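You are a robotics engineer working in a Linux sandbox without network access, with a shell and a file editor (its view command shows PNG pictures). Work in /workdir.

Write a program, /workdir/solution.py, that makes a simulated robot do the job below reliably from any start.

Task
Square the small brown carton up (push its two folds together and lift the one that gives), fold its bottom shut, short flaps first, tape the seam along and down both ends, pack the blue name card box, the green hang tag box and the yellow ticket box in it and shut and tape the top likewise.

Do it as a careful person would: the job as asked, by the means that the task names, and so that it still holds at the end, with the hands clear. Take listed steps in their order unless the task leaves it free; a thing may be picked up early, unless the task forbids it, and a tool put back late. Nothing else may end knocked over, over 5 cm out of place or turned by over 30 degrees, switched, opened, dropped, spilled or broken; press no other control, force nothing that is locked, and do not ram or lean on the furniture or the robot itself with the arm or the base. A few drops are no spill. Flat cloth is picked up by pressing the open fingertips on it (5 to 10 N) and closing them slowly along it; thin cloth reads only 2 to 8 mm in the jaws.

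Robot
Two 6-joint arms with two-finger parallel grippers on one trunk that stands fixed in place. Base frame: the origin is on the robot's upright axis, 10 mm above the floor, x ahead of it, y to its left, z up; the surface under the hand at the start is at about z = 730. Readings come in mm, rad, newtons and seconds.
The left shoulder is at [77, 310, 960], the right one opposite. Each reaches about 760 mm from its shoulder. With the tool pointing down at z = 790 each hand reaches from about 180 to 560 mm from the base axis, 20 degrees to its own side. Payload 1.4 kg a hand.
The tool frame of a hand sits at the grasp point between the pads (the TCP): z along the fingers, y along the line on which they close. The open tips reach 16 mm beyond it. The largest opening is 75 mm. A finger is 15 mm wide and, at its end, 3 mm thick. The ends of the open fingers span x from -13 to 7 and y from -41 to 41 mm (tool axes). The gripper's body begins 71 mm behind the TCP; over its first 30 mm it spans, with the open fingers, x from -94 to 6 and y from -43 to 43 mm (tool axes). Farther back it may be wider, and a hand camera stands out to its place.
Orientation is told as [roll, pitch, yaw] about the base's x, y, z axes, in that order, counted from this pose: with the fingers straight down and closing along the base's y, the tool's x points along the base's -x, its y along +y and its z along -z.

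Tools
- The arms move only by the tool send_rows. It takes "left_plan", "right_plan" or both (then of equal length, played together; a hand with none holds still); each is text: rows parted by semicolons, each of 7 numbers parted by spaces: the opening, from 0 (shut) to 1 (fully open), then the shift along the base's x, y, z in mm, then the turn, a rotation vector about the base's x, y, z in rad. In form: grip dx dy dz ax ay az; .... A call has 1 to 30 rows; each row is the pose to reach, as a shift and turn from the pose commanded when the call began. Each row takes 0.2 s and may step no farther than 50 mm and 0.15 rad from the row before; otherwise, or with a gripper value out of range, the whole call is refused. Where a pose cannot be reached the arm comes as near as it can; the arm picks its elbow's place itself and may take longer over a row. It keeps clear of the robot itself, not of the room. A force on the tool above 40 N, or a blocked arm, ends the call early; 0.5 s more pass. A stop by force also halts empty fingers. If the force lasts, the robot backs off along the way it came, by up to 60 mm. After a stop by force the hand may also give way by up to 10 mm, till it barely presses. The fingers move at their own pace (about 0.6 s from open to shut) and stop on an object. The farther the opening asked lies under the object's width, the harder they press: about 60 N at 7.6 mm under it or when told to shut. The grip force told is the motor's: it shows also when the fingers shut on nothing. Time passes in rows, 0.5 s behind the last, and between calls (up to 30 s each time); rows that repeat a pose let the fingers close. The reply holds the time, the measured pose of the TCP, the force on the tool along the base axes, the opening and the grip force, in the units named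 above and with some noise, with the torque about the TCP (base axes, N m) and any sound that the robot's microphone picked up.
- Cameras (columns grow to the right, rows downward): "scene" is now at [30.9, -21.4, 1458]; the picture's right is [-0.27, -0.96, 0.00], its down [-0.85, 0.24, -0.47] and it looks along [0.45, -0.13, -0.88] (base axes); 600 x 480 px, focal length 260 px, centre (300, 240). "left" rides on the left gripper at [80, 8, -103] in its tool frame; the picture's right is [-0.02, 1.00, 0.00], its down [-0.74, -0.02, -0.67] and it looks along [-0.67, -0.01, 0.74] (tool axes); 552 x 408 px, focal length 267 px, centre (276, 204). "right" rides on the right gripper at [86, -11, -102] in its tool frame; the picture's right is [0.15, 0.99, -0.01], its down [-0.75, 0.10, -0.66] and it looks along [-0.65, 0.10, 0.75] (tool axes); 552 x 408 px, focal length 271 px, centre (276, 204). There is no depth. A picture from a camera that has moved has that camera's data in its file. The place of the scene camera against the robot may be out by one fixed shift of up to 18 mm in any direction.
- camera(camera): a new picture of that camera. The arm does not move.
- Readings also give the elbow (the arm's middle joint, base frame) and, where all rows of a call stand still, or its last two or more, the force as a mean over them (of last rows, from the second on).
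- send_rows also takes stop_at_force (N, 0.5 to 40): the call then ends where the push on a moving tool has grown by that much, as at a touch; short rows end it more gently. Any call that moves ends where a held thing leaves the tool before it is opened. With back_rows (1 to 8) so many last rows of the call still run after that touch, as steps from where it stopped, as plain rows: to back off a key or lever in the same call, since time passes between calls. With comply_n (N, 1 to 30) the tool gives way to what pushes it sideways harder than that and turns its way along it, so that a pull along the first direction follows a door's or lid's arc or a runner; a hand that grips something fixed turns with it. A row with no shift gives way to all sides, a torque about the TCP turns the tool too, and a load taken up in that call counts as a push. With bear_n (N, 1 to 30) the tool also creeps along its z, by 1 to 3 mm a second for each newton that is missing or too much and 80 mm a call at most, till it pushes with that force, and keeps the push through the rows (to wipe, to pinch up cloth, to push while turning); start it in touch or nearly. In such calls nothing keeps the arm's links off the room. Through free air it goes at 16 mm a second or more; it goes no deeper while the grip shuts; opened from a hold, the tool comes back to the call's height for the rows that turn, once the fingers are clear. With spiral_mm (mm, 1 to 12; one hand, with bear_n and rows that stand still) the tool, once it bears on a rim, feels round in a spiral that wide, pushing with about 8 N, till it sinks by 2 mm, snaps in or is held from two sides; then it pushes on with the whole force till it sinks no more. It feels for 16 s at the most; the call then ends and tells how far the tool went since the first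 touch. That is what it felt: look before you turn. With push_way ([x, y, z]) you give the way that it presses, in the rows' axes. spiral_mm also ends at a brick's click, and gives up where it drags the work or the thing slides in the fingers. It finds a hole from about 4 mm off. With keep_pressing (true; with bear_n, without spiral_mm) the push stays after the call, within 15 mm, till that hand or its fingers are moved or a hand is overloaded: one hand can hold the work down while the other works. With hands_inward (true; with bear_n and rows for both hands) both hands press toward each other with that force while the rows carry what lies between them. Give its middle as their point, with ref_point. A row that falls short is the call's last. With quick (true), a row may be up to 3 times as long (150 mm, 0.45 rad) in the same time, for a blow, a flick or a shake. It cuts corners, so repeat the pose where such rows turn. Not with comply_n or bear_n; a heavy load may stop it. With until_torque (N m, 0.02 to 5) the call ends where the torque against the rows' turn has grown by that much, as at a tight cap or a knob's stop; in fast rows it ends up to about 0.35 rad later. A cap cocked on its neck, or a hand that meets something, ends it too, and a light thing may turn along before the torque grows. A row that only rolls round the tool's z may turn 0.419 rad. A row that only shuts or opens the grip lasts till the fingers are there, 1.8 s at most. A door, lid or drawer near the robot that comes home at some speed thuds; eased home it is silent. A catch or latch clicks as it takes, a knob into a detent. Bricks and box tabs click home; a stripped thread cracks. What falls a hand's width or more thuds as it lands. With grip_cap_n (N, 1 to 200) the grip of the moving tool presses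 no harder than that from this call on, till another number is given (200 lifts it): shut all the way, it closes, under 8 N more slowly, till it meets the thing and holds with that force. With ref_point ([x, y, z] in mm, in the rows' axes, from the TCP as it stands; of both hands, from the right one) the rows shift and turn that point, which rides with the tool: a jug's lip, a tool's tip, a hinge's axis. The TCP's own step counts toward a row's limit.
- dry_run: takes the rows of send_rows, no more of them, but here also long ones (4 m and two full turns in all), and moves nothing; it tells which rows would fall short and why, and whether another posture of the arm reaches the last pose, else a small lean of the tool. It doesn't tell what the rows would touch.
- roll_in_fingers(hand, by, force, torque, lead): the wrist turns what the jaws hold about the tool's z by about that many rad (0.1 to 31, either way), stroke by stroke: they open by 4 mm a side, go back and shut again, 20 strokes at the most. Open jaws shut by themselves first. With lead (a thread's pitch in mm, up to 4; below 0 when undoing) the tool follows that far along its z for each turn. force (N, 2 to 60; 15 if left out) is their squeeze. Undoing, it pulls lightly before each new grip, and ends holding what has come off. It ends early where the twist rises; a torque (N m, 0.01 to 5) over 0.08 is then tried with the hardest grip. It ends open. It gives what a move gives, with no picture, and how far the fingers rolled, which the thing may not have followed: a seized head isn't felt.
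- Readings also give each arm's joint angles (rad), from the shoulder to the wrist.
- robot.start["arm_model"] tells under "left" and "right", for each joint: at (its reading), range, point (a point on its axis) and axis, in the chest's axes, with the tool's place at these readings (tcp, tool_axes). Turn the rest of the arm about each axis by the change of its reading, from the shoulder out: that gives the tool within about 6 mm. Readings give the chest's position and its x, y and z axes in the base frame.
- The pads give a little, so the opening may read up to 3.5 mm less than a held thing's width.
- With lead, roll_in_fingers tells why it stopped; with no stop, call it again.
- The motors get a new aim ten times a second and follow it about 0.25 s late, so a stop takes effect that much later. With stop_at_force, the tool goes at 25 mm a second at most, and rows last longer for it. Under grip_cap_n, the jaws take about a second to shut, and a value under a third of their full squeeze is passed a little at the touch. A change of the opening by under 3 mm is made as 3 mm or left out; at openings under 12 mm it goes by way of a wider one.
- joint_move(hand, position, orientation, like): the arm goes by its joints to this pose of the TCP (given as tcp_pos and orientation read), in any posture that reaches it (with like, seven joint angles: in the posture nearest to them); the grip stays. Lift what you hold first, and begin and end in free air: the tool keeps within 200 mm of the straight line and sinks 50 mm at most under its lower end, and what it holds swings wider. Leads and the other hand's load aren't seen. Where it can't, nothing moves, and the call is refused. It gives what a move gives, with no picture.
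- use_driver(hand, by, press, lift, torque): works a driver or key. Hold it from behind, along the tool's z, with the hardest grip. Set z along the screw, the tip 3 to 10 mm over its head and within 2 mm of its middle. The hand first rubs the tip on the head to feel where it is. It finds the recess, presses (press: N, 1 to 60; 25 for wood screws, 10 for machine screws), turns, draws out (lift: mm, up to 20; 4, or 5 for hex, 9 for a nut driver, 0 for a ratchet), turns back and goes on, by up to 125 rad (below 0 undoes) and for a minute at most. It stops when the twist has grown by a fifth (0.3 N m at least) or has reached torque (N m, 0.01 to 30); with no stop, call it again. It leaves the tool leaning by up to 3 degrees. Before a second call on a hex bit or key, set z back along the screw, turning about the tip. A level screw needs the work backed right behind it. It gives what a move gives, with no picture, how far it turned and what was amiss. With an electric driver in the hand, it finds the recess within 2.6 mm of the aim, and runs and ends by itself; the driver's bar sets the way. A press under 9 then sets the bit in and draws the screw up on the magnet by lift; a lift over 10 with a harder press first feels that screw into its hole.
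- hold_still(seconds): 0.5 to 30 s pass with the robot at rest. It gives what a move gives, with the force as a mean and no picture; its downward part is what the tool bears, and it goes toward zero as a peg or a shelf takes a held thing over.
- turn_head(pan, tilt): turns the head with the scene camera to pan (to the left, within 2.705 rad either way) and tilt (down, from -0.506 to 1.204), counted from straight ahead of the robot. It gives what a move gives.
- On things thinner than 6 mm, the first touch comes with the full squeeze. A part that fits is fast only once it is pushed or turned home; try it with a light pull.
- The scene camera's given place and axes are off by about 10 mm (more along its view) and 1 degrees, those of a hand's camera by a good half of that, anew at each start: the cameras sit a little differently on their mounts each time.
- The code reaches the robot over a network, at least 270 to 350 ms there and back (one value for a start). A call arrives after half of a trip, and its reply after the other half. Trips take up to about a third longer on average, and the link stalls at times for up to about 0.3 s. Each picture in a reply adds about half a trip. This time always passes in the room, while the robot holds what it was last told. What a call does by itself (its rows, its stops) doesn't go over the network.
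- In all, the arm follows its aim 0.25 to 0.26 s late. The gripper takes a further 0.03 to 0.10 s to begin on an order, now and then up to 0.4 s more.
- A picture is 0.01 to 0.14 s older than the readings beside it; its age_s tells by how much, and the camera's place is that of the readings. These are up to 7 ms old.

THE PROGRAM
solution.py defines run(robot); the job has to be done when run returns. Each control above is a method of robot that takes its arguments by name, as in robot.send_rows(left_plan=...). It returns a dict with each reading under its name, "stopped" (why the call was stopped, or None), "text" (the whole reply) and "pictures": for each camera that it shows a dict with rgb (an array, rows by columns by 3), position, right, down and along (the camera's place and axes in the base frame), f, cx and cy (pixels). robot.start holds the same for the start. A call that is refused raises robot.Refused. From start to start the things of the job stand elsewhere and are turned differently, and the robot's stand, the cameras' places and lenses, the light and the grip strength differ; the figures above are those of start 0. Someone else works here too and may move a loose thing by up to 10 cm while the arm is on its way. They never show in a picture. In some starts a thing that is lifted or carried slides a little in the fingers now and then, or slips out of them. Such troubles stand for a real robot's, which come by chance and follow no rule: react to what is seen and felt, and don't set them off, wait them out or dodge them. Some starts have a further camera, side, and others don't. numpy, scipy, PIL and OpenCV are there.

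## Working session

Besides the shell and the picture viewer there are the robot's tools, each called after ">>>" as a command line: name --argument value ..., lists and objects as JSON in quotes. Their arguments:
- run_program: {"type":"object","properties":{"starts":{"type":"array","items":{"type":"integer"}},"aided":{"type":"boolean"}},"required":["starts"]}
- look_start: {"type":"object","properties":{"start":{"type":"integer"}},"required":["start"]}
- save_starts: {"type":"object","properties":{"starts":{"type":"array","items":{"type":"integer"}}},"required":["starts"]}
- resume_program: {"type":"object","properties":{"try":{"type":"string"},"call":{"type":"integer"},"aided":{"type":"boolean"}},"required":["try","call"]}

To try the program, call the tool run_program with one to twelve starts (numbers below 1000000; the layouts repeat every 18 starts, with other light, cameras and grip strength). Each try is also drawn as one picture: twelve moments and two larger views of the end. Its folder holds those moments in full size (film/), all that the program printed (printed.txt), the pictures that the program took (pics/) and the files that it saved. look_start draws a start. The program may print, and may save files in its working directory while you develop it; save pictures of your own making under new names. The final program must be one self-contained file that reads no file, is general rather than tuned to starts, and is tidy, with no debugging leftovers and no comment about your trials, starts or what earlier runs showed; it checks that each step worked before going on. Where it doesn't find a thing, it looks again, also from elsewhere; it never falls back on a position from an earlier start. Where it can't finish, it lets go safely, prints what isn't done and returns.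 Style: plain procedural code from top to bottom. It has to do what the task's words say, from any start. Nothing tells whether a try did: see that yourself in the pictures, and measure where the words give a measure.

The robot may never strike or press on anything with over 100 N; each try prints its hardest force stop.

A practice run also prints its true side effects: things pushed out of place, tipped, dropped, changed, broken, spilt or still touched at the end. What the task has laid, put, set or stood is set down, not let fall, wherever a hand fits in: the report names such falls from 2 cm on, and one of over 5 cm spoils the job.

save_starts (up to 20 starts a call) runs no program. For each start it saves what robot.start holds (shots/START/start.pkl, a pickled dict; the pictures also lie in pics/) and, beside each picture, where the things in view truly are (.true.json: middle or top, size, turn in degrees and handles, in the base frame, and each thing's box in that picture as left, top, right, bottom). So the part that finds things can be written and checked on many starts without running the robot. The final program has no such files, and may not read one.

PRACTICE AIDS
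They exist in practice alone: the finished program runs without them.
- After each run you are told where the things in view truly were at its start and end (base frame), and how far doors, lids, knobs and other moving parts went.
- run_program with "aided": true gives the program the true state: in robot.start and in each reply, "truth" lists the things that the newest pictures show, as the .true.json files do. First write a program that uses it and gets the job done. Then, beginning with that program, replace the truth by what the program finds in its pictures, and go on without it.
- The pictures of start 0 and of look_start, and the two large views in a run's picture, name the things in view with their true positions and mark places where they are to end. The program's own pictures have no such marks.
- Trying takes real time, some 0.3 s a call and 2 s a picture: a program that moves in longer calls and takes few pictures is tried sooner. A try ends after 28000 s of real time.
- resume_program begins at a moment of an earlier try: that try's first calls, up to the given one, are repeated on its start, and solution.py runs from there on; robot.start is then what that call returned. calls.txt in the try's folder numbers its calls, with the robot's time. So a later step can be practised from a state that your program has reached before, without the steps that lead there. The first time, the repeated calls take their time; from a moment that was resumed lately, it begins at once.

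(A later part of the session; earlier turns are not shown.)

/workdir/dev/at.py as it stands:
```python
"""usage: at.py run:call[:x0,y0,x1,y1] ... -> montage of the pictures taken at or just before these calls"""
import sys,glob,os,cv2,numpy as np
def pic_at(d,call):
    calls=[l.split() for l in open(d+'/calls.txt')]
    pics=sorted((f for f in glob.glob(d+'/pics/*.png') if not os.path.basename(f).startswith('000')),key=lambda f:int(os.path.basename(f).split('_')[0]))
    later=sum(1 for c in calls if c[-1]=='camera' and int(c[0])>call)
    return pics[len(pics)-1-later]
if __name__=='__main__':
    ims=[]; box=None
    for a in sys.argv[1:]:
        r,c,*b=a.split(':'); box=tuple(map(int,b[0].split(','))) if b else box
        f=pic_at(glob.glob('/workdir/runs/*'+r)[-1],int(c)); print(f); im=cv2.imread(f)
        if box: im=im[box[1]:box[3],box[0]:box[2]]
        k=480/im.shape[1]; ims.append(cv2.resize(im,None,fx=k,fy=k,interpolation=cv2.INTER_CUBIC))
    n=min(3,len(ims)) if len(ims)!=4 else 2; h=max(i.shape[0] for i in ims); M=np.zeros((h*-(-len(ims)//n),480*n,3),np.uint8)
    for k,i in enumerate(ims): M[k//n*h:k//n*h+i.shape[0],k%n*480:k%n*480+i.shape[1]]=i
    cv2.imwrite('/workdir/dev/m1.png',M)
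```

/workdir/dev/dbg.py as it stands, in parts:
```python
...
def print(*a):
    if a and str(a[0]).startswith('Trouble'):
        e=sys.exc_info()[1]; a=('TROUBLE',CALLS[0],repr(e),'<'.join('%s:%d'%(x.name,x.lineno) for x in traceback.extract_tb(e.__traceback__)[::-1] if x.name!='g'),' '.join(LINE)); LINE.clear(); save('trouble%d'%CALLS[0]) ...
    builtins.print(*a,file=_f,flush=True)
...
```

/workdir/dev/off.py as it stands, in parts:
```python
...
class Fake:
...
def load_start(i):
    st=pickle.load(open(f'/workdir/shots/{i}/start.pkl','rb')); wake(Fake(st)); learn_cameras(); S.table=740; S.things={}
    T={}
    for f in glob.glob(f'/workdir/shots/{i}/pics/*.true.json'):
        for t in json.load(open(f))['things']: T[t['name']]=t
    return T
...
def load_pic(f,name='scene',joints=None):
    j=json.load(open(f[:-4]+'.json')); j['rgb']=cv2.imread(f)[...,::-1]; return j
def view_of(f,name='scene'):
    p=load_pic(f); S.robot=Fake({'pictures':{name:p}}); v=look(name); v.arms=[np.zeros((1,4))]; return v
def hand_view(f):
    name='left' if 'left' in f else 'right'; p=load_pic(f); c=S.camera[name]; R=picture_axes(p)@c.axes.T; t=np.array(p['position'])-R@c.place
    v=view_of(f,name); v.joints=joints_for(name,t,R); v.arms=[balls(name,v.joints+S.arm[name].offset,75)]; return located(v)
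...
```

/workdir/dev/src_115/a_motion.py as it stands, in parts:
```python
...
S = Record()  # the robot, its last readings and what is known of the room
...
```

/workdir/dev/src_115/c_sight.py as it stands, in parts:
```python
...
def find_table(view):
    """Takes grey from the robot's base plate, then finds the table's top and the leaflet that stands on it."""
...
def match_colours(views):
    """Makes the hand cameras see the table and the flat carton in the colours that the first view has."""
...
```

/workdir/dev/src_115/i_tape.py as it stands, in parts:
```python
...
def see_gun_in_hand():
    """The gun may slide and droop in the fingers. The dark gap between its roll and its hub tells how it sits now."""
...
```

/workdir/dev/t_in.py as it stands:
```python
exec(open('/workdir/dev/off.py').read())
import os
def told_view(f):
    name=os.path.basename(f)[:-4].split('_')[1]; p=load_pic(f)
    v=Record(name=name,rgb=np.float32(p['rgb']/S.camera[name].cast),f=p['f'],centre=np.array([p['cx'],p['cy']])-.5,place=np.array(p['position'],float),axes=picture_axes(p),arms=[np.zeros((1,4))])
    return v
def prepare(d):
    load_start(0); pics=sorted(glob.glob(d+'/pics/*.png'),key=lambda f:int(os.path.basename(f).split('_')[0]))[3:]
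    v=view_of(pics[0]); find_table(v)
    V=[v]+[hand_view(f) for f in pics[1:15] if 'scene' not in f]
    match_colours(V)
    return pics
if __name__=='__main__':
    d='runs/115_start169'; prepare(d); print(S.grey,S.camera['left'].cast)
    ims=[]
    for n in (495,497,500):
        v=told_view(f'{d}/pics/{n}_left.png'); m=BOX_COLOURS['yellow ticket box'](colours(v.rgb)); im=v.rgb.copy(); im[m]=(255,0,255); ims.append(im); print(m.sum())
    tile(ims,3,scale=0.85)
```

View /workdir/runs/116_start178/film.png

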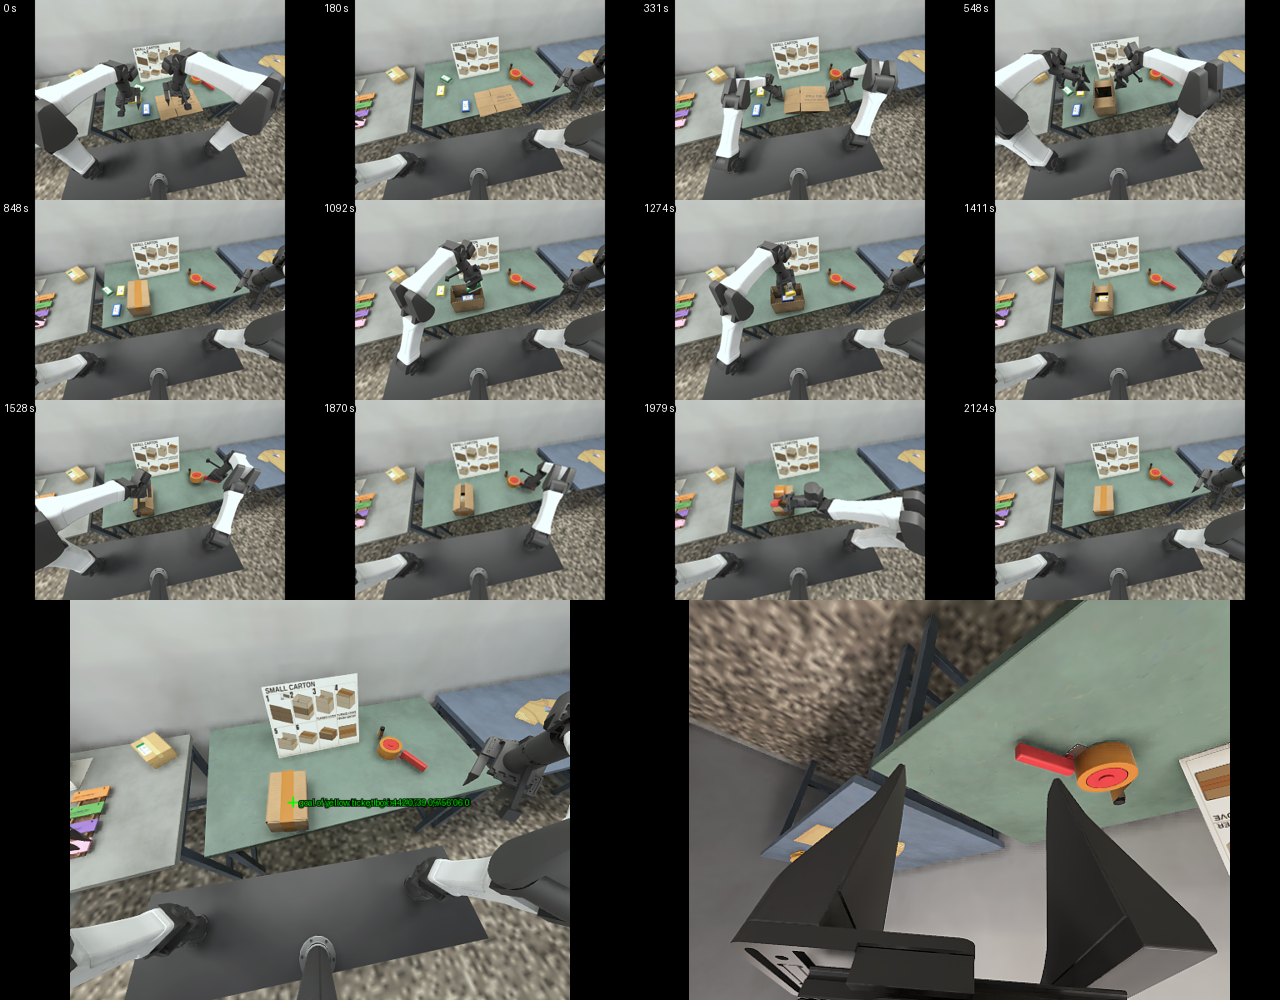

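```bash
cd /workdir && cp -r src dev/src_116; ls runs/116_start178/film; grep -n "^def " src/i_tape.py | tr '\n' ' '
```

```text
00_0s.png
01_180s.png
02_331s.png
03_548s.png
04_848s.png
05_1092s.png
06_1274s.png
07_1411s.png
08_1528s.png
09_1870s.png
10_1979s.png
11_2124s.png
15:def gun_grasp(values, grip): 21:def gun_in_hand(seat): 28:def grip_margin(values, grip): 33:def pick_gun(grip): 53:def put_gun(values): 58:def ready_place(margin): 72:def swing_gun(yaw): 92:def lay_gun_flat(): 107:def haul_gun(grip): 122:def shift_gun(home=None): 139:def gun_in_the_way(): 143:def take_gun(): 155:def put_gun_aside(): 164:def put_gun_back(): 177:def see_gun_in_hand(): 197:def roller_at(place, way, pitch, push=NONE): 215:def on_track(track, force=0.0, gap=0.0, steeper=0): 224:def low_way(ends): 253:def carry_gun(goals): 263:def roll(*tracks, force=ROLLING_FORCE, gap=0.0): 274:def press_on(track): 285:def hop(start, end): 293:def land(start, end): 302:def roller_depth(): 306:def up_far_end(force): 320:def creep(tracks): 325:def steadying(gun_goals): 342:def cut_tape(track): 353:def tape_far_end(): 365:def tape_top(*tracks): 375:def tape_near_end(): 386:def tape_seam(): 407:def taped_share(): 416:def shut_and_tape(): 
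```

```bash
cd /workdir && sed -n 175,440p src/i_tape.py
```

```text
def see_gun_in_hand():
    """The gun may slide and droop in the fingers. The dark gap between its roll and its hub tells how it sits now."""
    view, (p, R) = look("right"), true_pose("right")
    lines = ndimage.label(ndimage.black_tophat(np.log(cv2.GaussianBlur(view.rgb[..., 0], (0, 0), 0.8) + 8), 17) > 0.45)[0]
    sizes = np.bincount(lines.ravel(), ((cv2.blur(redness(view), (15, 15)) > 0.15) & np.isin(lines, lines[0])).ravel())
    pixels = np.argwhere(lines == 1 + np.argmax(np.r_[sizes[1:], 300]))[:, None, ::-1] + [[0, 0], [1, 0], [0, 1]]
    eye, rays = (view.place - p) @ R, rays_through(view, pixels) @ R

    def misses(seat):
        held = gun_in_hand(seat)
        start, ways = (eye - held.roller) @ held.axes + ROLLER - ROLL - TAPE_WIDTH / 2 * Z, rays @ held.axes
        radius, to_right, below = np.linalg.norm(start - ways * start[2] / ways[..., 2:], axis=2).T
        return np.r_[(radius - HUB_RADIUS) / np.hypot(to_right - radius, below - radius), 0.7 * seat]

    if len(pixels) > 500:
        seat = optimize.least_squares(misses, np.zeros(4), loss="soft_l1", f_scale=5)
        if seat.fun.std() < 3.5:
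            S.held = gun_in_hand(USUAL_SEAT + np.clip(seat.x, [-25, 0, -5, -3], [25, 0, 5, 10]))


def roller_at(place, way, pitch, push=NONE):
    """The gun's roller at this place, the handle leading along the way and raised by pitch."""
    x = -np.cos(pitch * DEG) * way - np.sin(pitch * DEG) * Z
    z = cross(Z, way)
    return aim(place, np.column_stack([x, cross(z, x), z]) @ S.held.axes.T, 0, push, S.held.roller)


# ---------------------------------------------------------------- taping

# The roller's track is measured from the seam's middle: along the top, round the stepped edge and down the end wall.
EDGE_RADIUS = 6.5
TRACK_RADIUS = EDGE_RADIUS + ROLLER_RADIUS
TOP_END = LENGTH / 2 + BOARD - EDGE_RADIUS
END = TOP_END + np.pi / 2 * TRACK_RADIUS - EDGE_RADIUS  # END + d lies d below the top
ROLLING_FORCE = 6.5
ROLLER_GIVE = 0.8  # mm for each N by which the pressed roller reads deeper than it is


def on_track(track, force=0.0, gap=0.0, steeper=0):
    top, way = S.seam.top, S.seam.way
    angle = np.clip((abs(track) - TOP_END) / TRACK_RADIUS, 0, np.pi / 2)
    out = np.cos(angle) * Z + np.sign(track) * np.sin(angle) * way
    core = top + np.clip(track, -TOP_END, TOP_END) * way - max(EDGE_RADIUS, abs(track) - END) * Z
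    pitch = np.interp(track, [-END - 30, -END, -90, -40, TOP_END, END + 30, END + 57], [83, 72, 73, 79, 38, 38, 43])
    return roller_at(core + (TRACK_RADIUS + gap - ROLLER_GIVE * force) * out, way, pitch + steeper, -force * out)


def low_way(ends):
    """Goals from the gun's place to one of these at an end of the carton.

    The gun stays low over the table, and flat for most of the way, so that it does not bounce far if it falls."""
    rightward, first = cross(Z, S.seam.way), changed(gun_grasp(S.gun, TAPING_GRIP), 45 * Z, opening=0)
    shift = (S.carton.place - 250 * Y - first.place) * [1, 1, 0]
    swing = wrap(-70 * DEG - S.gun[2] - 2) + 2  # the way round that the wrist allows

    def flat_way(bends):
        """Straight and turning evenly, but for bends to the side and a lag of the turn."""
        return [changed(first, part * shift + once * np.r_[bends[:2], 0] + twice * bends[2] * X,
                        R=turn((part + once * bends[3] / 250) * swing * Z) @ first.R)
                for part in np.linspace(0, 1, 13) for once, twice in [np.sin([part * np.pi, part * 2 * np.pi])]]

    def last_leg(end, ahead):
        beside = changed(end, 125 * rightward + ahead * X)
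        return [between("right", flat[-1], beside, part, False) for part in (0.25, 0.5, 0.75, 1)] + [end]

    def room(goals):
        shapes = np.array([laden_at("right", goal)[:-8] for goal in goals])
        swept = np.linspace(shapes[:-1], shapes[1:], 4, endpoint=False).reshape(-1, 4)
        gaps = [gap_to(swept, obstacles("carton")), gap_to(swept, S.things["carton"]) + 12,
                3 * reach_margin("right", goals) / DEG, 8 + inland(shapes[:, :len(GUN_BALLS)].mean(1)).min() / 8]
        return -np.linalg.norm(np.minimum(np.array(gaps) - 25, 0))

    flat = flat_way(best_by_trial(lambda bends: room(flat_way(bends)) - bends @ bends / 2000, [-80] * 4, [80] * 4, 40))
    return flat + max((last_leg(end, ahead) for end in ends for ahead in (0, 20, 40)), key=room)


def carry_gun(goals):
    """Tells whether the hand still has the gun at the last goal."""
    if not move(22, right=goals):
        back_off("right")
        if carries("right"):
            travel(22, right=goals[-1])
    settle("right", within=5, rounds=1)
    return carries("right")


def roll(*tracks, force=ROLLING_FORCE, gap=0.0):
    """Gives what was heard on the way: tape rips off the roll as it is laid, and snaps where a strip ends."""
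    S.heard = ""
    for track in tracks:
        move(6, right=on_track(track, force, gap))
        if not carries("right"):
            raise Failed("the tape gun has slipped out of the hand")
        settle("right", within=2.5, rounds=2)
    return S.heard


def press_on(track):
    """Sets the roller on the carton and gives what was heard. The touch tells where the face is."""
    see_gun_in_hand()
    heard = roll(track, force=0, gap=5)
    for force in (2, ROLLING_FORCE):
        heard += roll(track, force=force)
        goal = S.arm["right"].goal
        S.seam.top = S.seam.top + goal.push * ((where("right", goal.point) - goal.place) @ goal.push) / force ** 2
    return heard


def hop(start, end):
    """Pressing, the soft arm would shoot over an edge. So the roller goes round it free."""
    S.heard = ""
    tracks = np.linspace(start, end, 2 + int(abs(end - start) / 8))[1:]
    move(6, right=[on_track(start)] + [on_track(track, gap=8) for track in tracks])
    return S.heard


def land(start, end):
    """Takes the strip round an edge, and tells whether it goes on there unbroken."""
    heard = hop(start, end) + press_on(end)
    for more in (0, 3, 6, 9):
        if "rip" not in heard:
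            heard += roll(end + more, force=ROLLING_FORCE + 1)
    return "rip" in heard and "snap" not in heard


def roller_depth():
    return S.seam.top[2] - where("right", S.held.roller)[2]


def up_far_end(force):
    """Begins a strip halfway down the far end, and creeps up till it is heard to lie to the edge. Gives the track there."""
    heard, begun, rips = press_on(-END - 54), None, 0
    for track in -END - np.arange(50, 9, -3.5):
        heard += roll(track, force=force)
        if "snap" in heard or "rip" in heard and begun is None:
            begun, rips = roller_depth(), 0
        rips += heard.split("snap")[-1].count("rip")
        if "rip" in heard and roller_depth() < 35 and (rips > 2 or begun - roller_depth() > 15):
            break
        heard = ""
    return track


def creep(tracks):
    """Rolls on till more tape is heard to be laid, and gives the track there."""
    return next((track for track in tracks if "rip" in roll(track)), tracks[-1])


def steadying(gun_goals):
    """The left fingertips on the taped seam, clear of the right arm as it goes through its goals."""
    right_arm = np.vstack([laden_at("right", goal) for goal in gun_goals])
    solids = obstacles("carton")

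    def goal(v):
        return aim(S.seam.top + v[0] * S.seam.way, chain("left", [-0.5, 0, np.pi / 2, *v[1:]])[1], 20)

    def score(v):
        goals = [goal(v), changed(goal(v), 40 * Z)]
        shape = np.vstack([shape_at("left", g)[:-2] for g in goals])
        return min(gap_between(shape, right_arm), gap_to(shape[:28], solids), 4 * reach_margin("left", goals) / DEG,
                   -800 * goals[0].R[2, 2] - 740)

    return goal(best_by_trial(score, [-40, 0.6, -0.9, -2], [10, 2, 0.9, 2]))


def cut_tape(track):
    """Tilts the gun till its blade meets the wall."""
    S.heard = ""
    for steeper in range(6, 31, 4):
        move(6, right=on_track(track, 6, 0.45 * max(0, steeper - 8), steeper))
        if "snap" in S.heard:
            move(8, right=[changed(S.arm["right"].goal, push=NONE), on_track(track, gap=25, steeper=steeper)])
            return
    raise Failed("the tape is not cut")


def tape_far_end():
    way = low_way([on_track(track, gap=30, steeper=-10) for track in (-END - 54, -END - 25, -END, -TOP_END - 5)])
    if not (carry_gun(way[:-1]) and carry_gun(way[-1:])):
        raise Failed("the tape gun has slipped out of the hand")
    roll(-END - np.clip(roller_depth(), 0, 54), -END - 54, force=0, gap=10)
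    for force in ROLLING_FORCE + np.array([0, 0.8, 1.5]):
        if land(up_far_end(force), -90):
            return
        hop(-90, -END - 54)
    raise Failed("the tape does not stick on the far end")


def tape_top(*tracks):
    for force in ROLLING_FORCE + np.array([0, 1.5, 3]):
        heard = roll(*tracks[1:], force=force)
        if "rip" in heard and "snap" not in heard:
            return
        hop(tracks[-1], tracks[0])
        press_on(tracks[0])
    raise Failed("the tape does not stick on the seam")


def tape_near_end():
    for attempt in range(3):
        if land(creep(np.arange(87, 108, 3.5)), END + 29):
            roll(END + 34)
            return cut_tape(creep(END + np.clip(31 - roller_depth(), 0, 15) + np.arange(39, 58, 3.5)))
        hop(END + 29, 70)
        press_on(70)
        roll(86)
    raise Failed("the tape does not stick on the near end")


def tape_seam():
    """Rolls the gun up the far end, along the seam and down the near end, while the left hand holds the flaps."""
    holding, way = changed(S.arm["left"].goal, push=NONE), -heading(wrap(S.carton.yaw, np.pi))
    S.seam = Record(top=S.carton.place + (S.table + SEAM_HEIGHT[upper_end()] - 1) * Z, way=way)
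    tape_far_end()
    tape_top(-90, -62, -41)
    move(12, left=[holding, changed(holding, 16 * Z + 14 * way), changed(holding, 30 * Z + 20 * way + 150 * cross(way, Z))])
    park("left")
    tape_top(-41, -10, 20, 50, 72)
    steady = steadying([on_track(track) for track in np.linspace(72, END + 57, 4)])
    travel(left=changed(steady, 40 * Z))
    settle("left", within=3)
    move(6, left=[steady, changed(steady, push=-HOLDING_FORCE * Z)])
    roll(82)
    tape_near_end()
    move(15, right=on_track(END - 8, gap=50, steeper=20))
    move(12, left=[steady, changed(steady, 60 * Z)])
    park("left")
    keep_carton(carton_with(S.carton, taped={*S.carton.taped, upper_end()}, shear=np.pi / 2))


def taped_share():
    """The share of the seam on which the scene camera sees tape, which is of a deeper colour than the card beside it."""
    along, view = heading(S.carton.yaw), look("scene")
    points = np.array([[S.carton.place + (S.table + SEAM_HEIGHT[upper_end()]) * Z + x * along + y * cross(Z, along)
                        for y in (-46, -6, 6, 46)] for x in range(-100, 101, 10)])
    seen = colours(sample(cv2.GaussianBlur(view.rgb, (0, 0), 0.8), project(view, points)))
    return np.mean((seen.red - seen.blue) @ [-0.5, 0.5, 0.5, -0.5] > 0.2)


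def shut_and_tape():
    bring_carton(S.taping[upper_end()], S.carton.stance, 2.2)
    take_gun()
    hold_long_flaps()
    tape_seam()
    carry_gun(low_way([S.arm["right"].goal])[::-1])
    put_gun(S.gun)
    locate_carton([S.carton])
    if taped_share() < 0.7:
        raise Failed("no tape is seen on the seam")
```

```bash
cd /workdir && sed -n '120,200p' dev/dbg.py | cut -c1-420; cat dev/full.py; grep -n "def wake" -A16 src/a_motion.py; grep -n "def find_table" -A32 src/c_sight.py
```

```text
hook('measure',_)
hook('calibrate',lambda r,*a: print('CAL %.2f'%r,'table %.1f'%S.table,*[I(S.arm[h].offset/DEG*10)+I(S.arm[h].shift) for h in HANDS]))
hook('choose_taping_place',lambda s,h: print('T',I(s.place[:2]),I([s.yaw/DEG,s.swivel/DEG])))
hook('drag_box',before=lambda n,s: print('DRAG',CALLS[0],n,I(S.things[n][0].middle[:2]),I(s.middle[:2])))
hook('take_box',lambda r,n,g: print('TAKE',CALLS[0],n.split()[0],r,S.now['left_width']))
hook('pick_gun',lambda r,g: (print('GUN',CALLS[0],g,S.now['right_width']),save('gun%d'%S.step)))
hook('seen_inside',lambda r,v,n: print('INSIDE',n,r))
for _n in ('search','sweep_box','swing_gun','haul_gun','lay_gun_flat','spread_long_flaps','tip_on_end','raise_fold','carry_carton','bend_long_flap'): hook(_n,before=lambda *a,n=_n: print(n.upper(),CALLS[0]))
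def _(r,paths,**k): angles('pushed %s %s'%(r,' '.join(I(where(h,S.arm[h].goal.point)-S.arm[h].goal.place)+I(felt(h)) for h in paths)),'scene')
hook('push_through',_)
hook('hold_long_flaps',lambda r: save('held%d'%S.step))
def felt(hand):
    """force that the tip exerts, from joint deflection (friction not removed)"""
    q=read_joints(hand); L=chain(hand,q); tau=(joints_for(hand,*S.arm[hand].command)-q)*STIFFNESS; p=L[0]+L[1]@S.arm[hand].goal.point
    J=np.array([torques(L,e,p) for e in np.eye(3)]).T; w=1/((FRICTION+LOAD_FRICTION*np.abs(own_weight(L)))*STIFFNESS)
    return np.linalg.lstsq(J*w[:,None],tau*w,rcond=None)[0]
def gun_slip():
    t=truth('red tape gun'); p,R=true_pose('right')
    return I((t['centre']-(p+R@(S.held.roller-S.held.axes@ROLLER)))) if t else ''
LINE=[]
def rep(tag):
    A=np.column_stack([S.seam.way,cross(Z,S.seam.way),Z]); o=S.carton.place+(S.table+SEAM_HEIGHT[upper_end()])*Z
    LINE.append(tag+','.join('%.0f'%x for x in ((where('right',S.held.roller)-o)@A)[::2])+S.heard.replace('heard: ','').replace(', ','').replace('rip','R').replace('snap','S'))
def flush(tag): print('  '+tag,CALLS[0],' '.join(LINE),'|',state(),gun_slip()); LINE.clear()
hook('roll',lambda r,*t,**k: k.get('force',6)>0 and rep('f' if k.get('force',6)<3 else ''))
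hook('cut_tape',lambda r,t: flush('cut'))
hook('land',lambda r,*a: flush('land %s'%r)); hook('tape_top',lambda r,*a: flush('top'))
hook('shut_and_tape',lambda r: S.robot.truth and ends()); STEPS=[(n,globals().get(getattr(f,'__name__',''),f)) for n,f in STEPS]
def ends():
    c=S.carton; u=heading(wrap(c.yaw,np.pi)); h=165 if upper_end()==BOTTOM else 98; ims=[]
    for sgn in (1,-1):
        t=c.place+sgn*113*u+(S.table+h-20)*Z; solids=obstacles(); oa=laden_at('right')
        def goal(v): 
            R=chain('left',[-0.5,0,np.pi/2,*v[:3]])[1]; d=unit(R@S.camera['left'].axes@[v[3],v[4],1]); return aim(t-v[5]*d,R,OPEN,point=S.camera['left'].place),d
        def score(v):
            g,d=goal(v); q=posture('left',g); return min(0,joint_margin(q)-0.1)*10+min(0,clearance('left',q,OPEN,solids,oa)-25)/10-sgn*d@u+min(0,-d[2]-0.5)*2
        v=best_by_trial(score,[0,-1.4,-2,-.8,-.6,130],[2.6,1.4,2,.8,-.1,260]); g,d=goal(v); print(d,score(v))
        travel(left=goal_at('left',posture('left',g),OPEN)); w=look('left'); side=cross(Z,u)
        for o,a,n in ((t+20*Z-sgn*125*u,sgn*u,125),(t+20*Z,-Z,100)):
            A,B=np.meshgrid(np.arange(0,n,.4),np.arange(-60,60,.4)); im=sample(w.rgb,project(w,o+A[...,None]*a+B[...,None]*side)); ims.append(im*170/np.percentile(im,95))
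    cv2.imwrite('ends_%d.png'%CALLS[0],np.clip(np.hstack([ims[1][:,::-1],ims[0][:,::-1],ims[2],ims[3]]),0,255).astype(np.uint8)[...,::-1]); park('left')
def _(r,c,hinge,a):
    v=SEEN['scene']; u=heading(c.yaw); o=carton_with(c,shear=a,place=hinge-(LENGTH-WIDTH*np.cos(a))/2*u); t=carton_with(o,shear=FLAT,stance=turn(-a*WIDTH/(LENGTH+WIDTH)*Y)@LYING)
    print('GIVES',CALLS[0],r,'%.2f %.2f'%(refit_carton([v],o,leeway(0.03))[1],refit_carton([v],t)[1]),'span %.1f'%np.linalg.norm(where('left')-where('right',TIP+[0,-12,0])),'z',I([where('left')[2]-S.table,where('right',TIP+[0,-12,0])[2]-hinge[2]]),state())
hook('fold_gives',_)
hook('check_carton',lambda r: SHARE[0]<0.3 and print('  check',CALLS[0],caller().split('<')[-1],'%.2f'%SHARE[0]))
hook('taped_share',lambda r: print('TAPED %.2f'%r))
def true_rot():
    t=truth('red tape gun')
    if not t: return ''
    G=true_pose('right')[1]@S.held.axes; h=np.array(t['handles'][0])-t['centre']; a=np.zeros(3)
    def res(a): g=G@turn(a*DEG); return np.r_[wrap(bearing(g[:,0])/DEG-t['yaw'],180)/0.3,(np.arccos(g[2,2])/DEG-t['tilt'])/.3,(g@[-94,-17,0]-h)/.5]
    for _ in range(4): a=a-np.linalg.lstsq(np.column_stack([(res(a+.01*e)-res(a))/.01 for e in np.eye(3)]),res(a),rcond=None)[0]
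    return I(a)
FITTED=[0]; hook('gun_in_hand',lambda r,s: FITTED.__setitem__(0,(r,s)))
hook('see_gun_in_hand',lambda r: LINE.append('<%s %s>'%(I(FITTED[0][1]) if FITTED[0][0] is S.held else 'NOSEAT',true_rot())))
def main(robot): steps()
318:def wake(robot):
319-    S.robot, S.now, S.heard = robot, robot.start, ""
320-    S.arm = {hand: Record(offset=np.zeros(6), shift=NONE, trim=np.zeros(6), load=(0.0, NONE), carried=np.zeros((0, 4)),
321-                          unsure=False) for hand in HANDS}
322-    for hand in HANDS:
323-        take_stock(hand, aim(NONE, TOOL_DOWN, min(OPEN, S.now[hand + "_width"])))
324-
230:def find_table(view):
231-    """Takes grey from the robot's base plate, then finds the table's top and the leaflet that stands on it."""
232-    plate = np.array([[[x, y, 866] for x in (90, 110, 130) for y in (-130, -90, 60, 100)]], float)
233-    S.grey = np.median(sample(view.rgb, project(view, plate))[0], 0)
234-    S.grey /= S.grey[1]
235-    top = top_view(view, S.table)
236-    parts, count = ndimage.label(ndimage.binary_opening(is_table(top), iterations=3))
237-    if not count:
238-        raise Failed("the table is not seen")
239-    sizes = np.bincount(parts.ravel())[1:]
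240-    green = np.isin(parts, 1 + np.flatnonzero(sizes > 0.08 * sizes.max()))
241-    hull = cv2.convexHull(np.argwhere(green)[:, ::-1].astype(np.int32))
242-    inside = cv2.fillConvexPoly(np.zeros(green.shape, np.uint8), hull, 1)
243-    S.inland = CELL * ndimage.distance_transform_edt(inside)
244-    S.maybe_table = ndimage.binary_dilation(inside, iterations=24, mask=ndimage.binary_dilation(~top.seen, iterations=3))
245-    paper = top.seen & (top.red > -0.06) & (S.inland > 0)
246-    white = paper & (top.red < 0.09) & (np.abs(top.blue) < 0.14) & (top.light > 0.85 * np.median(top.light[green]))
247-    score, foot, yaw = best_place([(white, patch(0, 22, -210, 210), 250),
248-                                   (-1.0 * white, patch(-25, 0, -210, 210), 250),
249-                                   (paper - 1.0 * is_table(top), patch(0, 110, -210, 210), 250)],
250-                                  np.arange(-40, 41, 2) * DEG, MAP[..., 0] > 450)
251-    if score < 0.25:
252-        raise Failed("the leaflet is not seen")
253-    R = turn(yaw * Z)
254-    slant = R @ turn(LEAFLET_LEAN * Y)
255-    foot[2] = S.table
256-    S.things["leaflet"] = [block(foot + slant @ [10, 0, 145], slant, [30, 440, 290]),
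257-                           block(foot + R @ [145, 0, 130], R, [100, 440, 260])]
258-
259-
260-LEAFLET_LEAN = 20 * DEG
261-
262-
```

```bash
cd /workdir && python3 - <<'E'
import glob,os,cv2,numpy as np,sys
sys.path.insert(0,'dev'); from at import pic_at
d='runs/116_start178'
calls=[l.split() for l in open(d+'/calls.txt')]
print([(c[0],c[1],os.path.basename(pic_at(d,int(c[0])))[4:5]) for c in calls if c[-1]=='camera' and float(c[1])>1480])
E
```

```text
[('587', '1484.6', 's'), ('588', '1485.3', 's'), ('590', '1491.3', 'r'), ('593', '1509.7', 'r'), ('604', '1527.8', 's'), ('623', '1570.7', 'r'), ('646', '1603.2', 'r'), ('667', '1631.8', 'r'), ('687', '1657.5', 'r'), ('705', '1682.3', 'r'), ('731', '1714.1', 'r'), ('760', '1775.1', 's'), ('761', '1776.1', 's'), ('763', '1790.0', 'r'), ('765', '1802.6', 'r'), ('767', '1806.6', 'r'), ('769', '1819.0', 'r'), ('785', '1845.7', 'r'), ('788', '1864.4', 'r'), ('796', '1879.8', 's'), ('816', '1924.6', 'r'), ('834', '1947.5', 'r'), ('861', '2003.5', 'r'), ('889', '2069.2', 's'), ('890', '2069.8', 's'), ('892', '2075.9', 'r'), ('894', '2086.8', 'r'), ('910', '2113.1', 'r')]
```

```bash
cd /workdir && python3 dev/at.py 116_start178:623 116_start178:646 116_start178:687 116_start178:731 116_start178:816 116_start178:834
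```

```text
/workdir/runs/116_start178/pics/662_right.png
/workdir/runs/116_start178/pics/685_right.png
/workdir/runs/116_start178/pics/727_right.png
/workdir/runs/116_start178/pics/772_right.png
/workdir/runs/116_start178/pics/858_right.png
/workdir/runs/116_start178/pics/876_right.png
```

View /workdir/dev/m1.png

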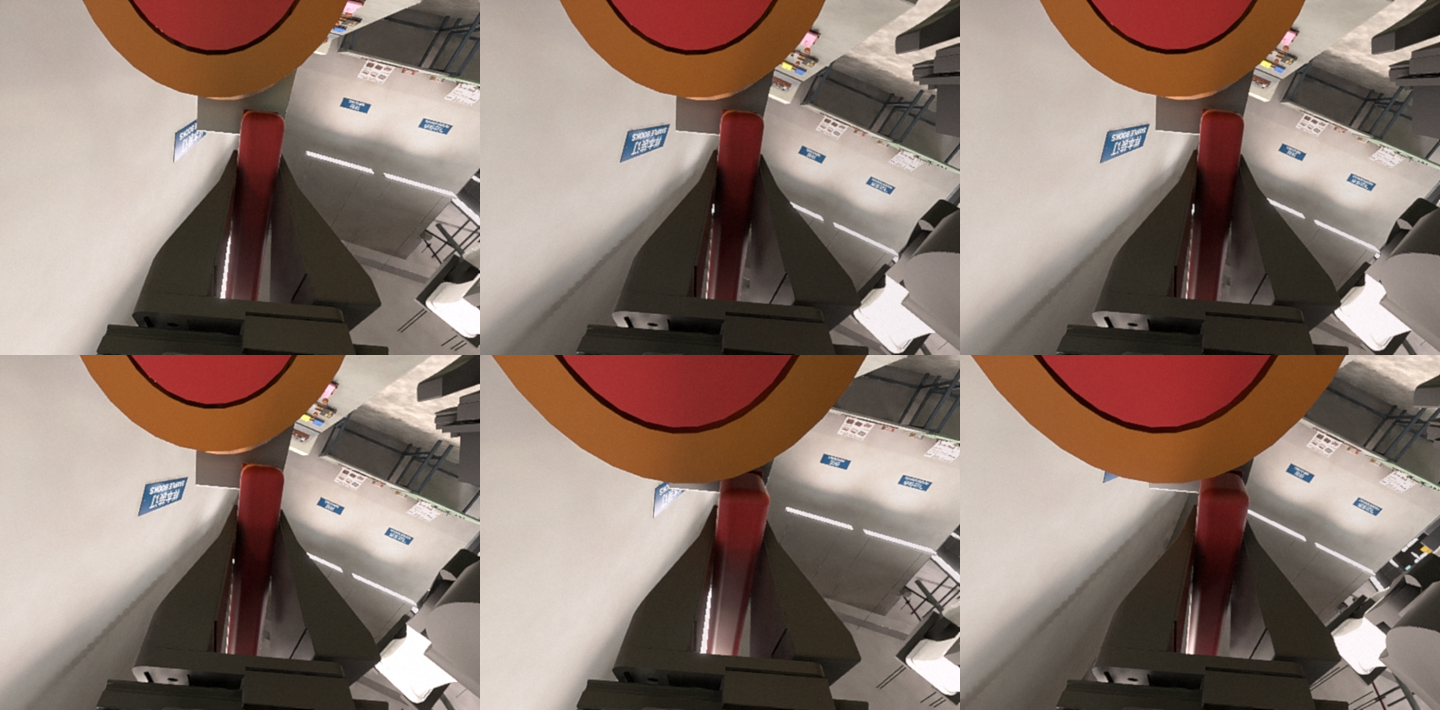

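```bash
cd /workdir && sed -n 1,57p src/i_tape.py; sed -n 139,175p src/i_tape.py; cat > dev/t_seat9.py <<'E'
exec(open('/workdir/dev/t_in.py').read().split("if __name__")[0])
sys.path.insert(0,'dev'); from at import pic_at
_ls=optimize.least_squares; RES=[]
class O: 
    def least_squares(*a,**k): r=_ls(*a,**k); RES.append(r); return r
def mount(d):
    """hand cameras' mounts of that start"""
    n=int(d.split('start')[1]); load_start(n)
def seats(d):
    mount(d); pics=sorted(glob.glob(d+'/pics/*.png'),key=lambda f:int(os.path.basename(f).split('_')[0]))[3:]
    v=view_of(pics[0]); find_table(v); match_colours([v]+[hand_view(f) for f in pics[1:15] if 'scene' not in f])
    globals()['optimize']=O; o=[]
    for f in pics[15:]:
        if 'right' in f:
            RES.clear(); S.robot=Fake({'pictures':{'right':load_pic(f)}}); see_gun_in_hand()
            if RES and len(RES[0].fun)>900: o.append('%s %s %.1f'%(os.path.basename(f)[:3],RES[0].x.round(0).astype(int),RES[0].fun.std()))
    print(d[5:],' | '.join(o))
for d in sys.argv[1:]: seats(d)
E
ls shots | tr '\n' ' ' | tail -c 300
```

```text
# ---------------------------------------------------------------- handling the tape gun

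GUN_GRIP, LOOSE_GRIP, GUN_WEIGHT, GUN_MIDDLE = 200, 12, 4.5, np.array([15.0, -8, 0])
GUN_BALLS = np.array([*([x, -17, 0, 16] for x in range(-140, -20, 25)), [100, -35, 0, 32], [135, -45, 0, 28],
                      *(np.r_[ROLL + 27 * heading(k * np.pi / 3), 32] for k in range(6))])
# Grips on the handle: how far along it, the fingers' tilt toward the roll, and the camera's side.
TAPING_GRIP = (-52, 8, 1)
CARRYING_GRIPS = [(-72, tilt, -1) for tilt in (10, 22, 34, 44)] + [TAPING_GRIP]
RIM_GRIPS = [(-60, 20, 1), (-60, 35, 1), (-65, 40, -1), (-65, 50, -1)]
LOOSE_GRIPS = [(-135, tilt, side) for tilt in (0, 20, -20, 40, -40, 55) for side in (-1, 1) if tilt * side > -50]
USUAL_SEAT = np.array([0, 0, 0, 0.8])  # how far the held gun has slid along its axes, and by how many degrees it droops


def gun_grasp(values, grip):
    (place, R), (along, tilt, side) = gun_lying(values), grip
    return aim(place + R @ [along, HANDLE.middle[1], -2],
               tool_axes(np.sin(tilt * DEG) * R[:, 0] - np.cos(tilt * DEG) * Z, side * R[:, 0]), 60, point=-6 * X)


def gun_in_hand(seat):
    """The roller's place and the gun's axes in the tool's frame, with the gun taken for taping."""
    grasp, place = gun_grasp(np.zeros(4), TAPING_GRIP), gun_lying(np.zeros(4))[0]
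    axes = grasp.R.T @ turn(seat[3] * DEG * Y)
    return Record(roller=grasp.point + axes @ (place + ROLLER + seat[:3] - grasp.place), axes=axes)


def grip_margin(values, grip):
    grasp = gun_grasp(values, grip)
    return reach_margin("right", [grasp, changed(grasp, 70 * Z)]) / DEG


def pick_gun(grip):
    """Lifts the gun and tells whether the hand has it."""
    travel(right=changed(gun_grasp(S.gun, grip), 70 * Z))
    if not still_there("tape gun"):
        return False
    grasp = gun_grasp(S.gun, grip)
    move(10, right=changed(grasp, 45 * Z))
    settle("right", within=2)
    move(10, right=grasp)
    settle("right", within=2)
    del S.things["tape gun"]
    S.grip, S.held = grip, gun_in_hand(USUAL_SEAT)
    S.lifted.add("tape gun")
    (place, R), widths = gun_lying(S.gun), (24, 42) if grip in RIM_GRIPS else (15, 28)
    if grip in LOOSE_GRIPS:
        return take_up("right", LOOSE_GRIP, widths, GUN_WEIGHT, grasp.place, grasp.place[None], [15])
    return take_up("right", GUN_GRIP, widths, GUN_WEIGHT, place + R @ GUN_MIDDLE, place + GUN_BALLS[:, :3] @ R.T,
                   GUN_BALLS[:, 3])


def put_gun(values):
    set_down("right", gun_grasp(values, S.grip))
    keep_gun(values)


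def gun_in_the_way():
    return S.gun[1] > -320


def take_gun():
    """Takes the gun for taping; where it lies badly for that, it is first laid ready."""
    for attempt in range(8):
        look_over("tape gun")
        S.gun_home = S.gun_home if "tape gun" in S.lifted else S.gun
        if S.gun[3] or gun_in_the_way() or grip_margin(S.gun, TAPING_GRIP) < 5:
            shift_gun()
        elif pick_gun(TAPING_GRIP):
            return
    raise Failed("the tape gun cannot be picked up")


def put_gun_aside():
    for attempt in range(6):
        look_round("tape gun")
        if not gun_in_the_way():
            return
        look_over("tape gun")
        shift_gun()


def put_gun_back():
    """Lays the gun where it was first gripped, and turns it as it lay in the beginning."""
    for attempt in range(6):
        look_over("tape gun")
        off = S.gun - S.gun_home
        if np.linalg.norm(off[:2]) < 22 and abs(wrap(off[2])) < 9 * DEG and not off[3]:
            if abs(wrap(S.gun[2] - S.gun_yaw)) > 20 * DEG:
                swing_gun(S.gun_yaw)
            return park(*HANDS)
        shift_gun(S.gun_home)
    raise Failed("the tape gun is not back in its place")

0 1 10 11 12 13 14 15 16 17 2 3 4 5 6 7 8 9 
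```

>>> save_starts --starts '[164,166,167,168,169,170,173,174,175,176,177,178]'

```text
shots/164: start.pkl, pics/000_scene.true.json, pics/000_right.true.json, pics/000_left.true.json
shots/166: start.pkl, pics/000_scene.true.json, pics/000_right.true.json, pics/000_left.true.json
shots/167: start.pkl, pics/000_scene.true.json, pics/000_right.true.json, pics/000_left.true.json
shots/168: start.pkl, pics/000_scene.true.json, pics/000_right.true.json, pics/000_left.true.json
shots/169: start.pkl, pics/000_scene.true.json, pics/000_right.true.json, pics/000_left.true.json
shots/170: start.pkl, pics/000_scene.true.json, pics/000_right.true.json, pics/000_left.true.json
shots/173: start.pkl, pics/000_scene.true.json, pics/000_right.true.json, pics/000_left.true.json
shots/174: start.pkl, pics/000_scene.true.json, pics/000_right.true.json, pics/000_left.true.json
shots/175: start.pkl, pics/000_scene.true.json, pics/000_right.true.json, pics/000_left.true.json
shots/176: start.pkl, pics/000_scene.true.json, pics/000_right.true.json, pics/000_left.true.json
shots/177: start.pkl, pics/000_scene.true.json, pics/000_right.true.json, pics/000_left.true.json
shots/178: start.pkl, pics/000_scene.true.json, pics/000_right.true.json, pics/000_left.true.json
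```

```bash
cd /workdir && python3 dev/t_seat9.py runs/116_start* 2>&1 | sed 's/  */ /g; s/\[ /[/g'
```

```text
116_start164 309 [0 3 -6 1] 1.5 | 333 [0 3 -6 0] 1.5 | 363 [0 3 -6 1] 1.5 | 631 [0 3 -3 0] 1.6 | 650 [0 3 -3 0] 1.6 | 680 [0 3 -3 0] 1.6
116_start166 287 [5 4 1 1] 1.8 | 309 [5 5 1 0] 1.9 | 341 [5 5 2 1] 1.9 | 619 [6 5 1 0] 1.8 | 640 [6 5 1 1] 1.9 | 672 [6 5 2 1] 1.9
116_start167 298 [-4 -1 -8 1] 1.3 | 321 [-4 -1 -8 1] 1.3 | 351 [-4 -1 -9 0] 1.3 | 609 [-5 -1 -9 1] 1.3 | 639 [1 -1 -8 3] 1.3 | 666 [1 -1 -8 3] 1.3
116_start168 266 [4 5 -1 0] 1.6 | 288 [4 6 -1 0] 1.6 | 317 [4 5 -1 0] 1.7 | 551 [4 4 -67 2] 1.8 | 576 [4 5 0 0] 1.6 | 595 [4 6 0 1] 1.6 | 625 [4 5 0 1] 1.7
116_start169 307 [9 4 9 4] 1.9 | 332 [9 4 9 3] 1.9 | 364 [9 4 10 4] 1.9 | 669 [7 4 11 0] 1.8 | 689 [7 4 11 0] 1.9 | 721 [6 4 12 0] 1.9
116_start170 276 [4 -3 -2 1] 1.5 | 297 [4 -3 -1 2] 1.5 | 322 [4 -3 -1 2] 1.5 | 572 [3 -3 -1 1] 1.5 | 588 [3 -3 0 2] 1.5 | 620 [3 -3 0 1] 1.5
116_start173 296 [-6 -2 -11 3] 1.2 | 319 [-7 -1 -11 3] 1.2 | 347 [-6 -1 -11 3] 1.2 | 618 [-6 -1 -12 3] 1.2 | 637 [-6 -1 -11 4] 1.2 | 665 [-6 -1 -11 4] 1.2
116_start174 311 [-8 5 -10 0] 1.2 | 329 [-8 5 -11 0] 1.2 | 366 [-8 5 -10 0] 1.2 | 649 [-8 5 -12 0] 1.2 | 666 [-8 6 -11 1] 1.2 | 700 [-8 5 -11 1] 1.2
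116_start175 239 [2 1 -57 2] 1.6 | 264 [4 4 9 0] 2.0 | 285 [4 5 9 0] 2.0 | 313 [4 5 10 0] 2.0 | 547 [2 2 -59 2] 1.6 | 575 [5 4 8 0] 2.0 | 593 [4 5 8 0] 2.0 | 623 [4 5 8 0] 2.0
116_start176 279 [-7 3 -10 1] 1.5 | 301 [-7 3 -10 0] 1.5 | 329 [-7 2 -10 1] 1.5 | 614 [-8 3 -11 0] 1.4 | 632 [-8 3 -10 1] 1.4 | 661 [-8 2 -10 0] 1.5
116_start177 269 [3 0 -52 4] 1.4 | 297 [7 3 6 3] 1.5 | 324 [7 4 6 3] 1.5 | 358 [7 4 6 3] 1.5 | 657 [3 3 5 0] 1.5 | 676 [3 4 5 0] 1.5 | 706 [3 4 5 0] 1.5
116_start178 281 [18 -5 6 -2] 2.2 | 311 [18 -4 5 -3] 2.2 | 341 [18 -4 6 -2] 2.2 | 662 [10 -5 -2 14] 1.6 | 685 [10 -4 -2 13] 1.5 | 707 [10 -5 -3 13] 1.6 | 727 [10 -4 -2 13] 1.6 | 745 [11 -5 -3 13] 1.6 | 772 [11 -4 -2 13] 1.6 | 858 [9 -5 9 -1] 1.9 | 876 [9 -4 9 -1] 2.0 | 904 [9 -4 9 0] 2.0
```

```bash
cd /workdir && python3 - <<'E'
import glob,os,sys
sys.path.insert(0,'dev'); from at import pic_at
for d in sorted(glob.glob('runs/11[56]_*')):
    calls=[l.split() for l in open(d+'/calls.txt')]
    j=[(c[0],c[1]) for c in calls if c[-1] not in('camera','send_rows','turn_head')]
    if j: print(d,j)
d='runs/116_start176'
calls=[l.split() for l in open(d+'/calls.txt')]
print(' '.join('%s:%s%s'%(c[0],c[1].split('.')[0],os.path.basename(pic_at(d,int(c[0])))[4:5]) for c in calls if c[-1]=='camera' and 900<float(c[1])<1300))
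E
ls runs/116_start176/film | tr '\n' ' '; sed -n '/^def play/,/^def wake/p' src/a_motion.py
```

```text
runs/115_start158 [('130', '402.7')]
runs/115_start160 [('359', '963.2')]
runs/115_start163 [('403', '1038.4')]
runs/115_start172 [('372', '1008.7'), ('646', '1644.6')]
runs/116_start170 [('603', '1553.7')]
runs/116_start175 [('135', '368.0')]
runs/116_start176 [('350', '966.7'), ('395', '1093.2'), ('397', '1095.4'), ('399', '1097.7'), ('401', '1100.0'), ('411', '1134.5'), ('413', '1136.8')]
runs/116_start178 [('362', '948.3')]
339:934s 342:944s 352:968s 354:973l 356:976l 359:985l 361:990l 363:996l 371:1013s 379:1041l 381:1045l 384:1054l 387:1064l 393:1087l 406:1114s 407:1114s 409:1128l 415:1138l 417:1143l 419:1148l 429:1180l 431:1186l 440:1205s 449:1233l 451:1237l 454:1246l 456:1252l 458:1254l 467:1274s 475:1294l 477:1298l
00_0s.png 01_119s.png 02_343s.png 03_506s.png 04_660s.png 05_870s.png 06_1115s.png 07_1274s.png 08_1379s.png 09_1441s.png 10_1686s.png 11_1756s.png def play(paths, **options):
    """Sends each hand through its goals, one a row. Tells whether all rows were played."""
    rows = rows_for(paths)
    for first in range(0, len(rows), 30):
        plans, before = {}, {hand: (0, *S.arm[hand].command) for hand in paths}
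        for hand, (_, p0, R0) in before.items():
            part = [row[hand] for row in rows[first:first + 30]]
            plans[hand + "_plan"] = ";".join(" ".join("%.5f" % v for v in (opening / OPEN, *(p - p0), *turn_vector(R @ R0.T)))
                                             for opening, p, R in part)
            S.arm[hand].command = part[-1][1:]
        S.now = S.robot.send_rows(**plans, **options)
        S.heard += "".join(line for line in S.now["text"].splitlines() if line.startswith("heard"))
        short = dict(re.findall(r"(left|right) hand out of reach.*?row (\d+)", S.now["text"]))
        if S.now["stopped"] or short:
            for hand, path in paths.items():
                take_stock(hand, path[-1])
                if not S.now["stopped"]:
                    reached = min(map(int, short.values())) - (hand in short)
                    S.arm[hand].command, S.arm[hand].unsure = [before, *rows[first:]][reached][hand][1:], True
            return False
    for hand, path in paths.items():
        S.arm[hand].goal = path[-1]
    return True


def relax(hand):
    """Commands the arm to where it stands. After a row that fell short, its commanded pose is only roughly known."""
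    pose = read_pose(hand)
    with suppress(S.robot.Refused):
        S.now = S.robot.joint_move(hand=hand, position=list(S.now[hand + "_tcp_pos"]),
                                   orientation=list(S.now[hand + "_orientation"]), like=list(S.now[hand + "_joint angles"]))
        S.arm[hand].command, S.arm[hand].unsure = pose, False


def take_stock(hand, goal):
    """Notes that the arm is commanded to where it stands, as at the start and after a stop."""
    arm = S.arm[hand]
    arm.command, arm.wanted, arm.sense = read_pose(hand), read_joints(hand), np.zeros(6)
    arm.goal = aim(where(hand, goal.point), true_pose(hand)[1], goal.opening, point=goal.point)


def between(hand, a, b, part, by_joints):
    if by_joints:
        p, R = chain(hand, (1 - part) * posture(hand, a) + part * posture(hand, b))[:2]
        place = p + S.arm[hand].shift + R @ b.point
    else:
        place = (1 - part) * (a.place + a.R @ (b.point - a.point)) + part * b.place
        R = turn(part * turn_vector(b.R @ a.R.T)) @ a.R
    return aim(place, R, b.opening, (1 - part) * a.push + part * b.push, b.point)


def rows_needed(hand, a, b, step, by_joints):
    """So many rows keep each step within step mm, and its turn and change of force in proportion."""
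    goals = [between(hand, a, b, part, by_joints) for part in np.linspace(0, 1, 5)]
    need = 0
    for g, h in zip(goals, goals[1:]):
        shift = max(np.linalg.norm(h.place - g.place), np.linalg.norm(h.place - g.place - (h.R - g.R) @ b.point))
        angle = np.linalg.norm(turn_vector(h.R @ g.R.T))
        wrist = np.abs((posture(hand, h) - posture(hand, g))[3:] * [250, 180, 60]).max()
        need = max(need, max(shift / step, wrist / step, angle / 0.09) + np.linalg.norm(h.push - g.push) / 2.5)
    return max(1, int(np.ceil(4 * need)))


def move(step=30, by_joints=False, options=None, **goals):
    """Moves one hand, or both in step, through a goal or a list of goals."""
    goals = {hand: goal if isinstance(goal, list) else [goal] for hand, goal in goals.items()}
    paths = {hand: [] for hand in goals}
    last = {hand: S.arm[hand].goal for hand in goals}
    for hand in goals if by_joints else ():
        S.arm[hand].trim = np.zeros(6)
    for stage in zip(*goals.values()):
        stage = dict(zip(goals, stage))
        count = max(rows_needed(hand, last[hand], stage[hand], step, by_joints) for hand in stage)
        for hand in stage:
            paths[hand] += [between(hand, last[hand], stage[hand], (i + 1) / count, by_joints) for i in range(count)]
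        last = stage
    return play(paths, **(options or {}))


def open_fingers(hand, opening):
    goal = changed(S.arm[hand].goal, opening=opening, push=NONE)
    play({hand: [goal] * 3})
    return goal


def back_off(*hands, up=60, **values):
    """The hands stop pushing and rise from where they are."""
    here = {hand: changed(S.arm[hand].goal, place=where(hand, S.arm[hand].goal.point), push=NONE, **values) for hand in hands}
    move(12, **{hand: [goal, changed(goal, up * Z)] for hand, goal in here.items()})


def miss(hand):
    """How far the hand is from its goal, not counting the direction in which it presses on something."""
    goal = S.arm[hand].goal
    error = goal.place - where(hand, goal.point)
    return np.linalg.norm(error - goal.push * (error @ goal.push) / (goal.push @ goal.push + 1e-9))


def settle(*hands, within=1.5, rounds=3):
    """Trims the commands till the readings agree with the goals, and leaves a push as it is."""
    for _ in range(rounds):
        off = [hand for hand in hands if miss(hand) > within]
        if not off:
            return
        for hand in off:
            arm = S.arm[hand]
            error = arm.wanted - read_joints(hand)
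            pressing = torques(chain(hand, arm.wanted), arm.goal.push, arm.goal.place)
            error -= pressing / STIFFNESS * (pressing @ error) / (pressing @ (pressing / STIFFNESS) + 1e-9)
            arm.trim = np.clip(arm.trim + 0.6 * error, -0.05, 0.05)
            arm.sense = np.where(np.abs(error) > 0.002, 0.5 * (arm.sense + np.sign(error)), arm.sense)
        play({hand: [S.arm[hand].goal] for hand in off})


def wake(robot):
```

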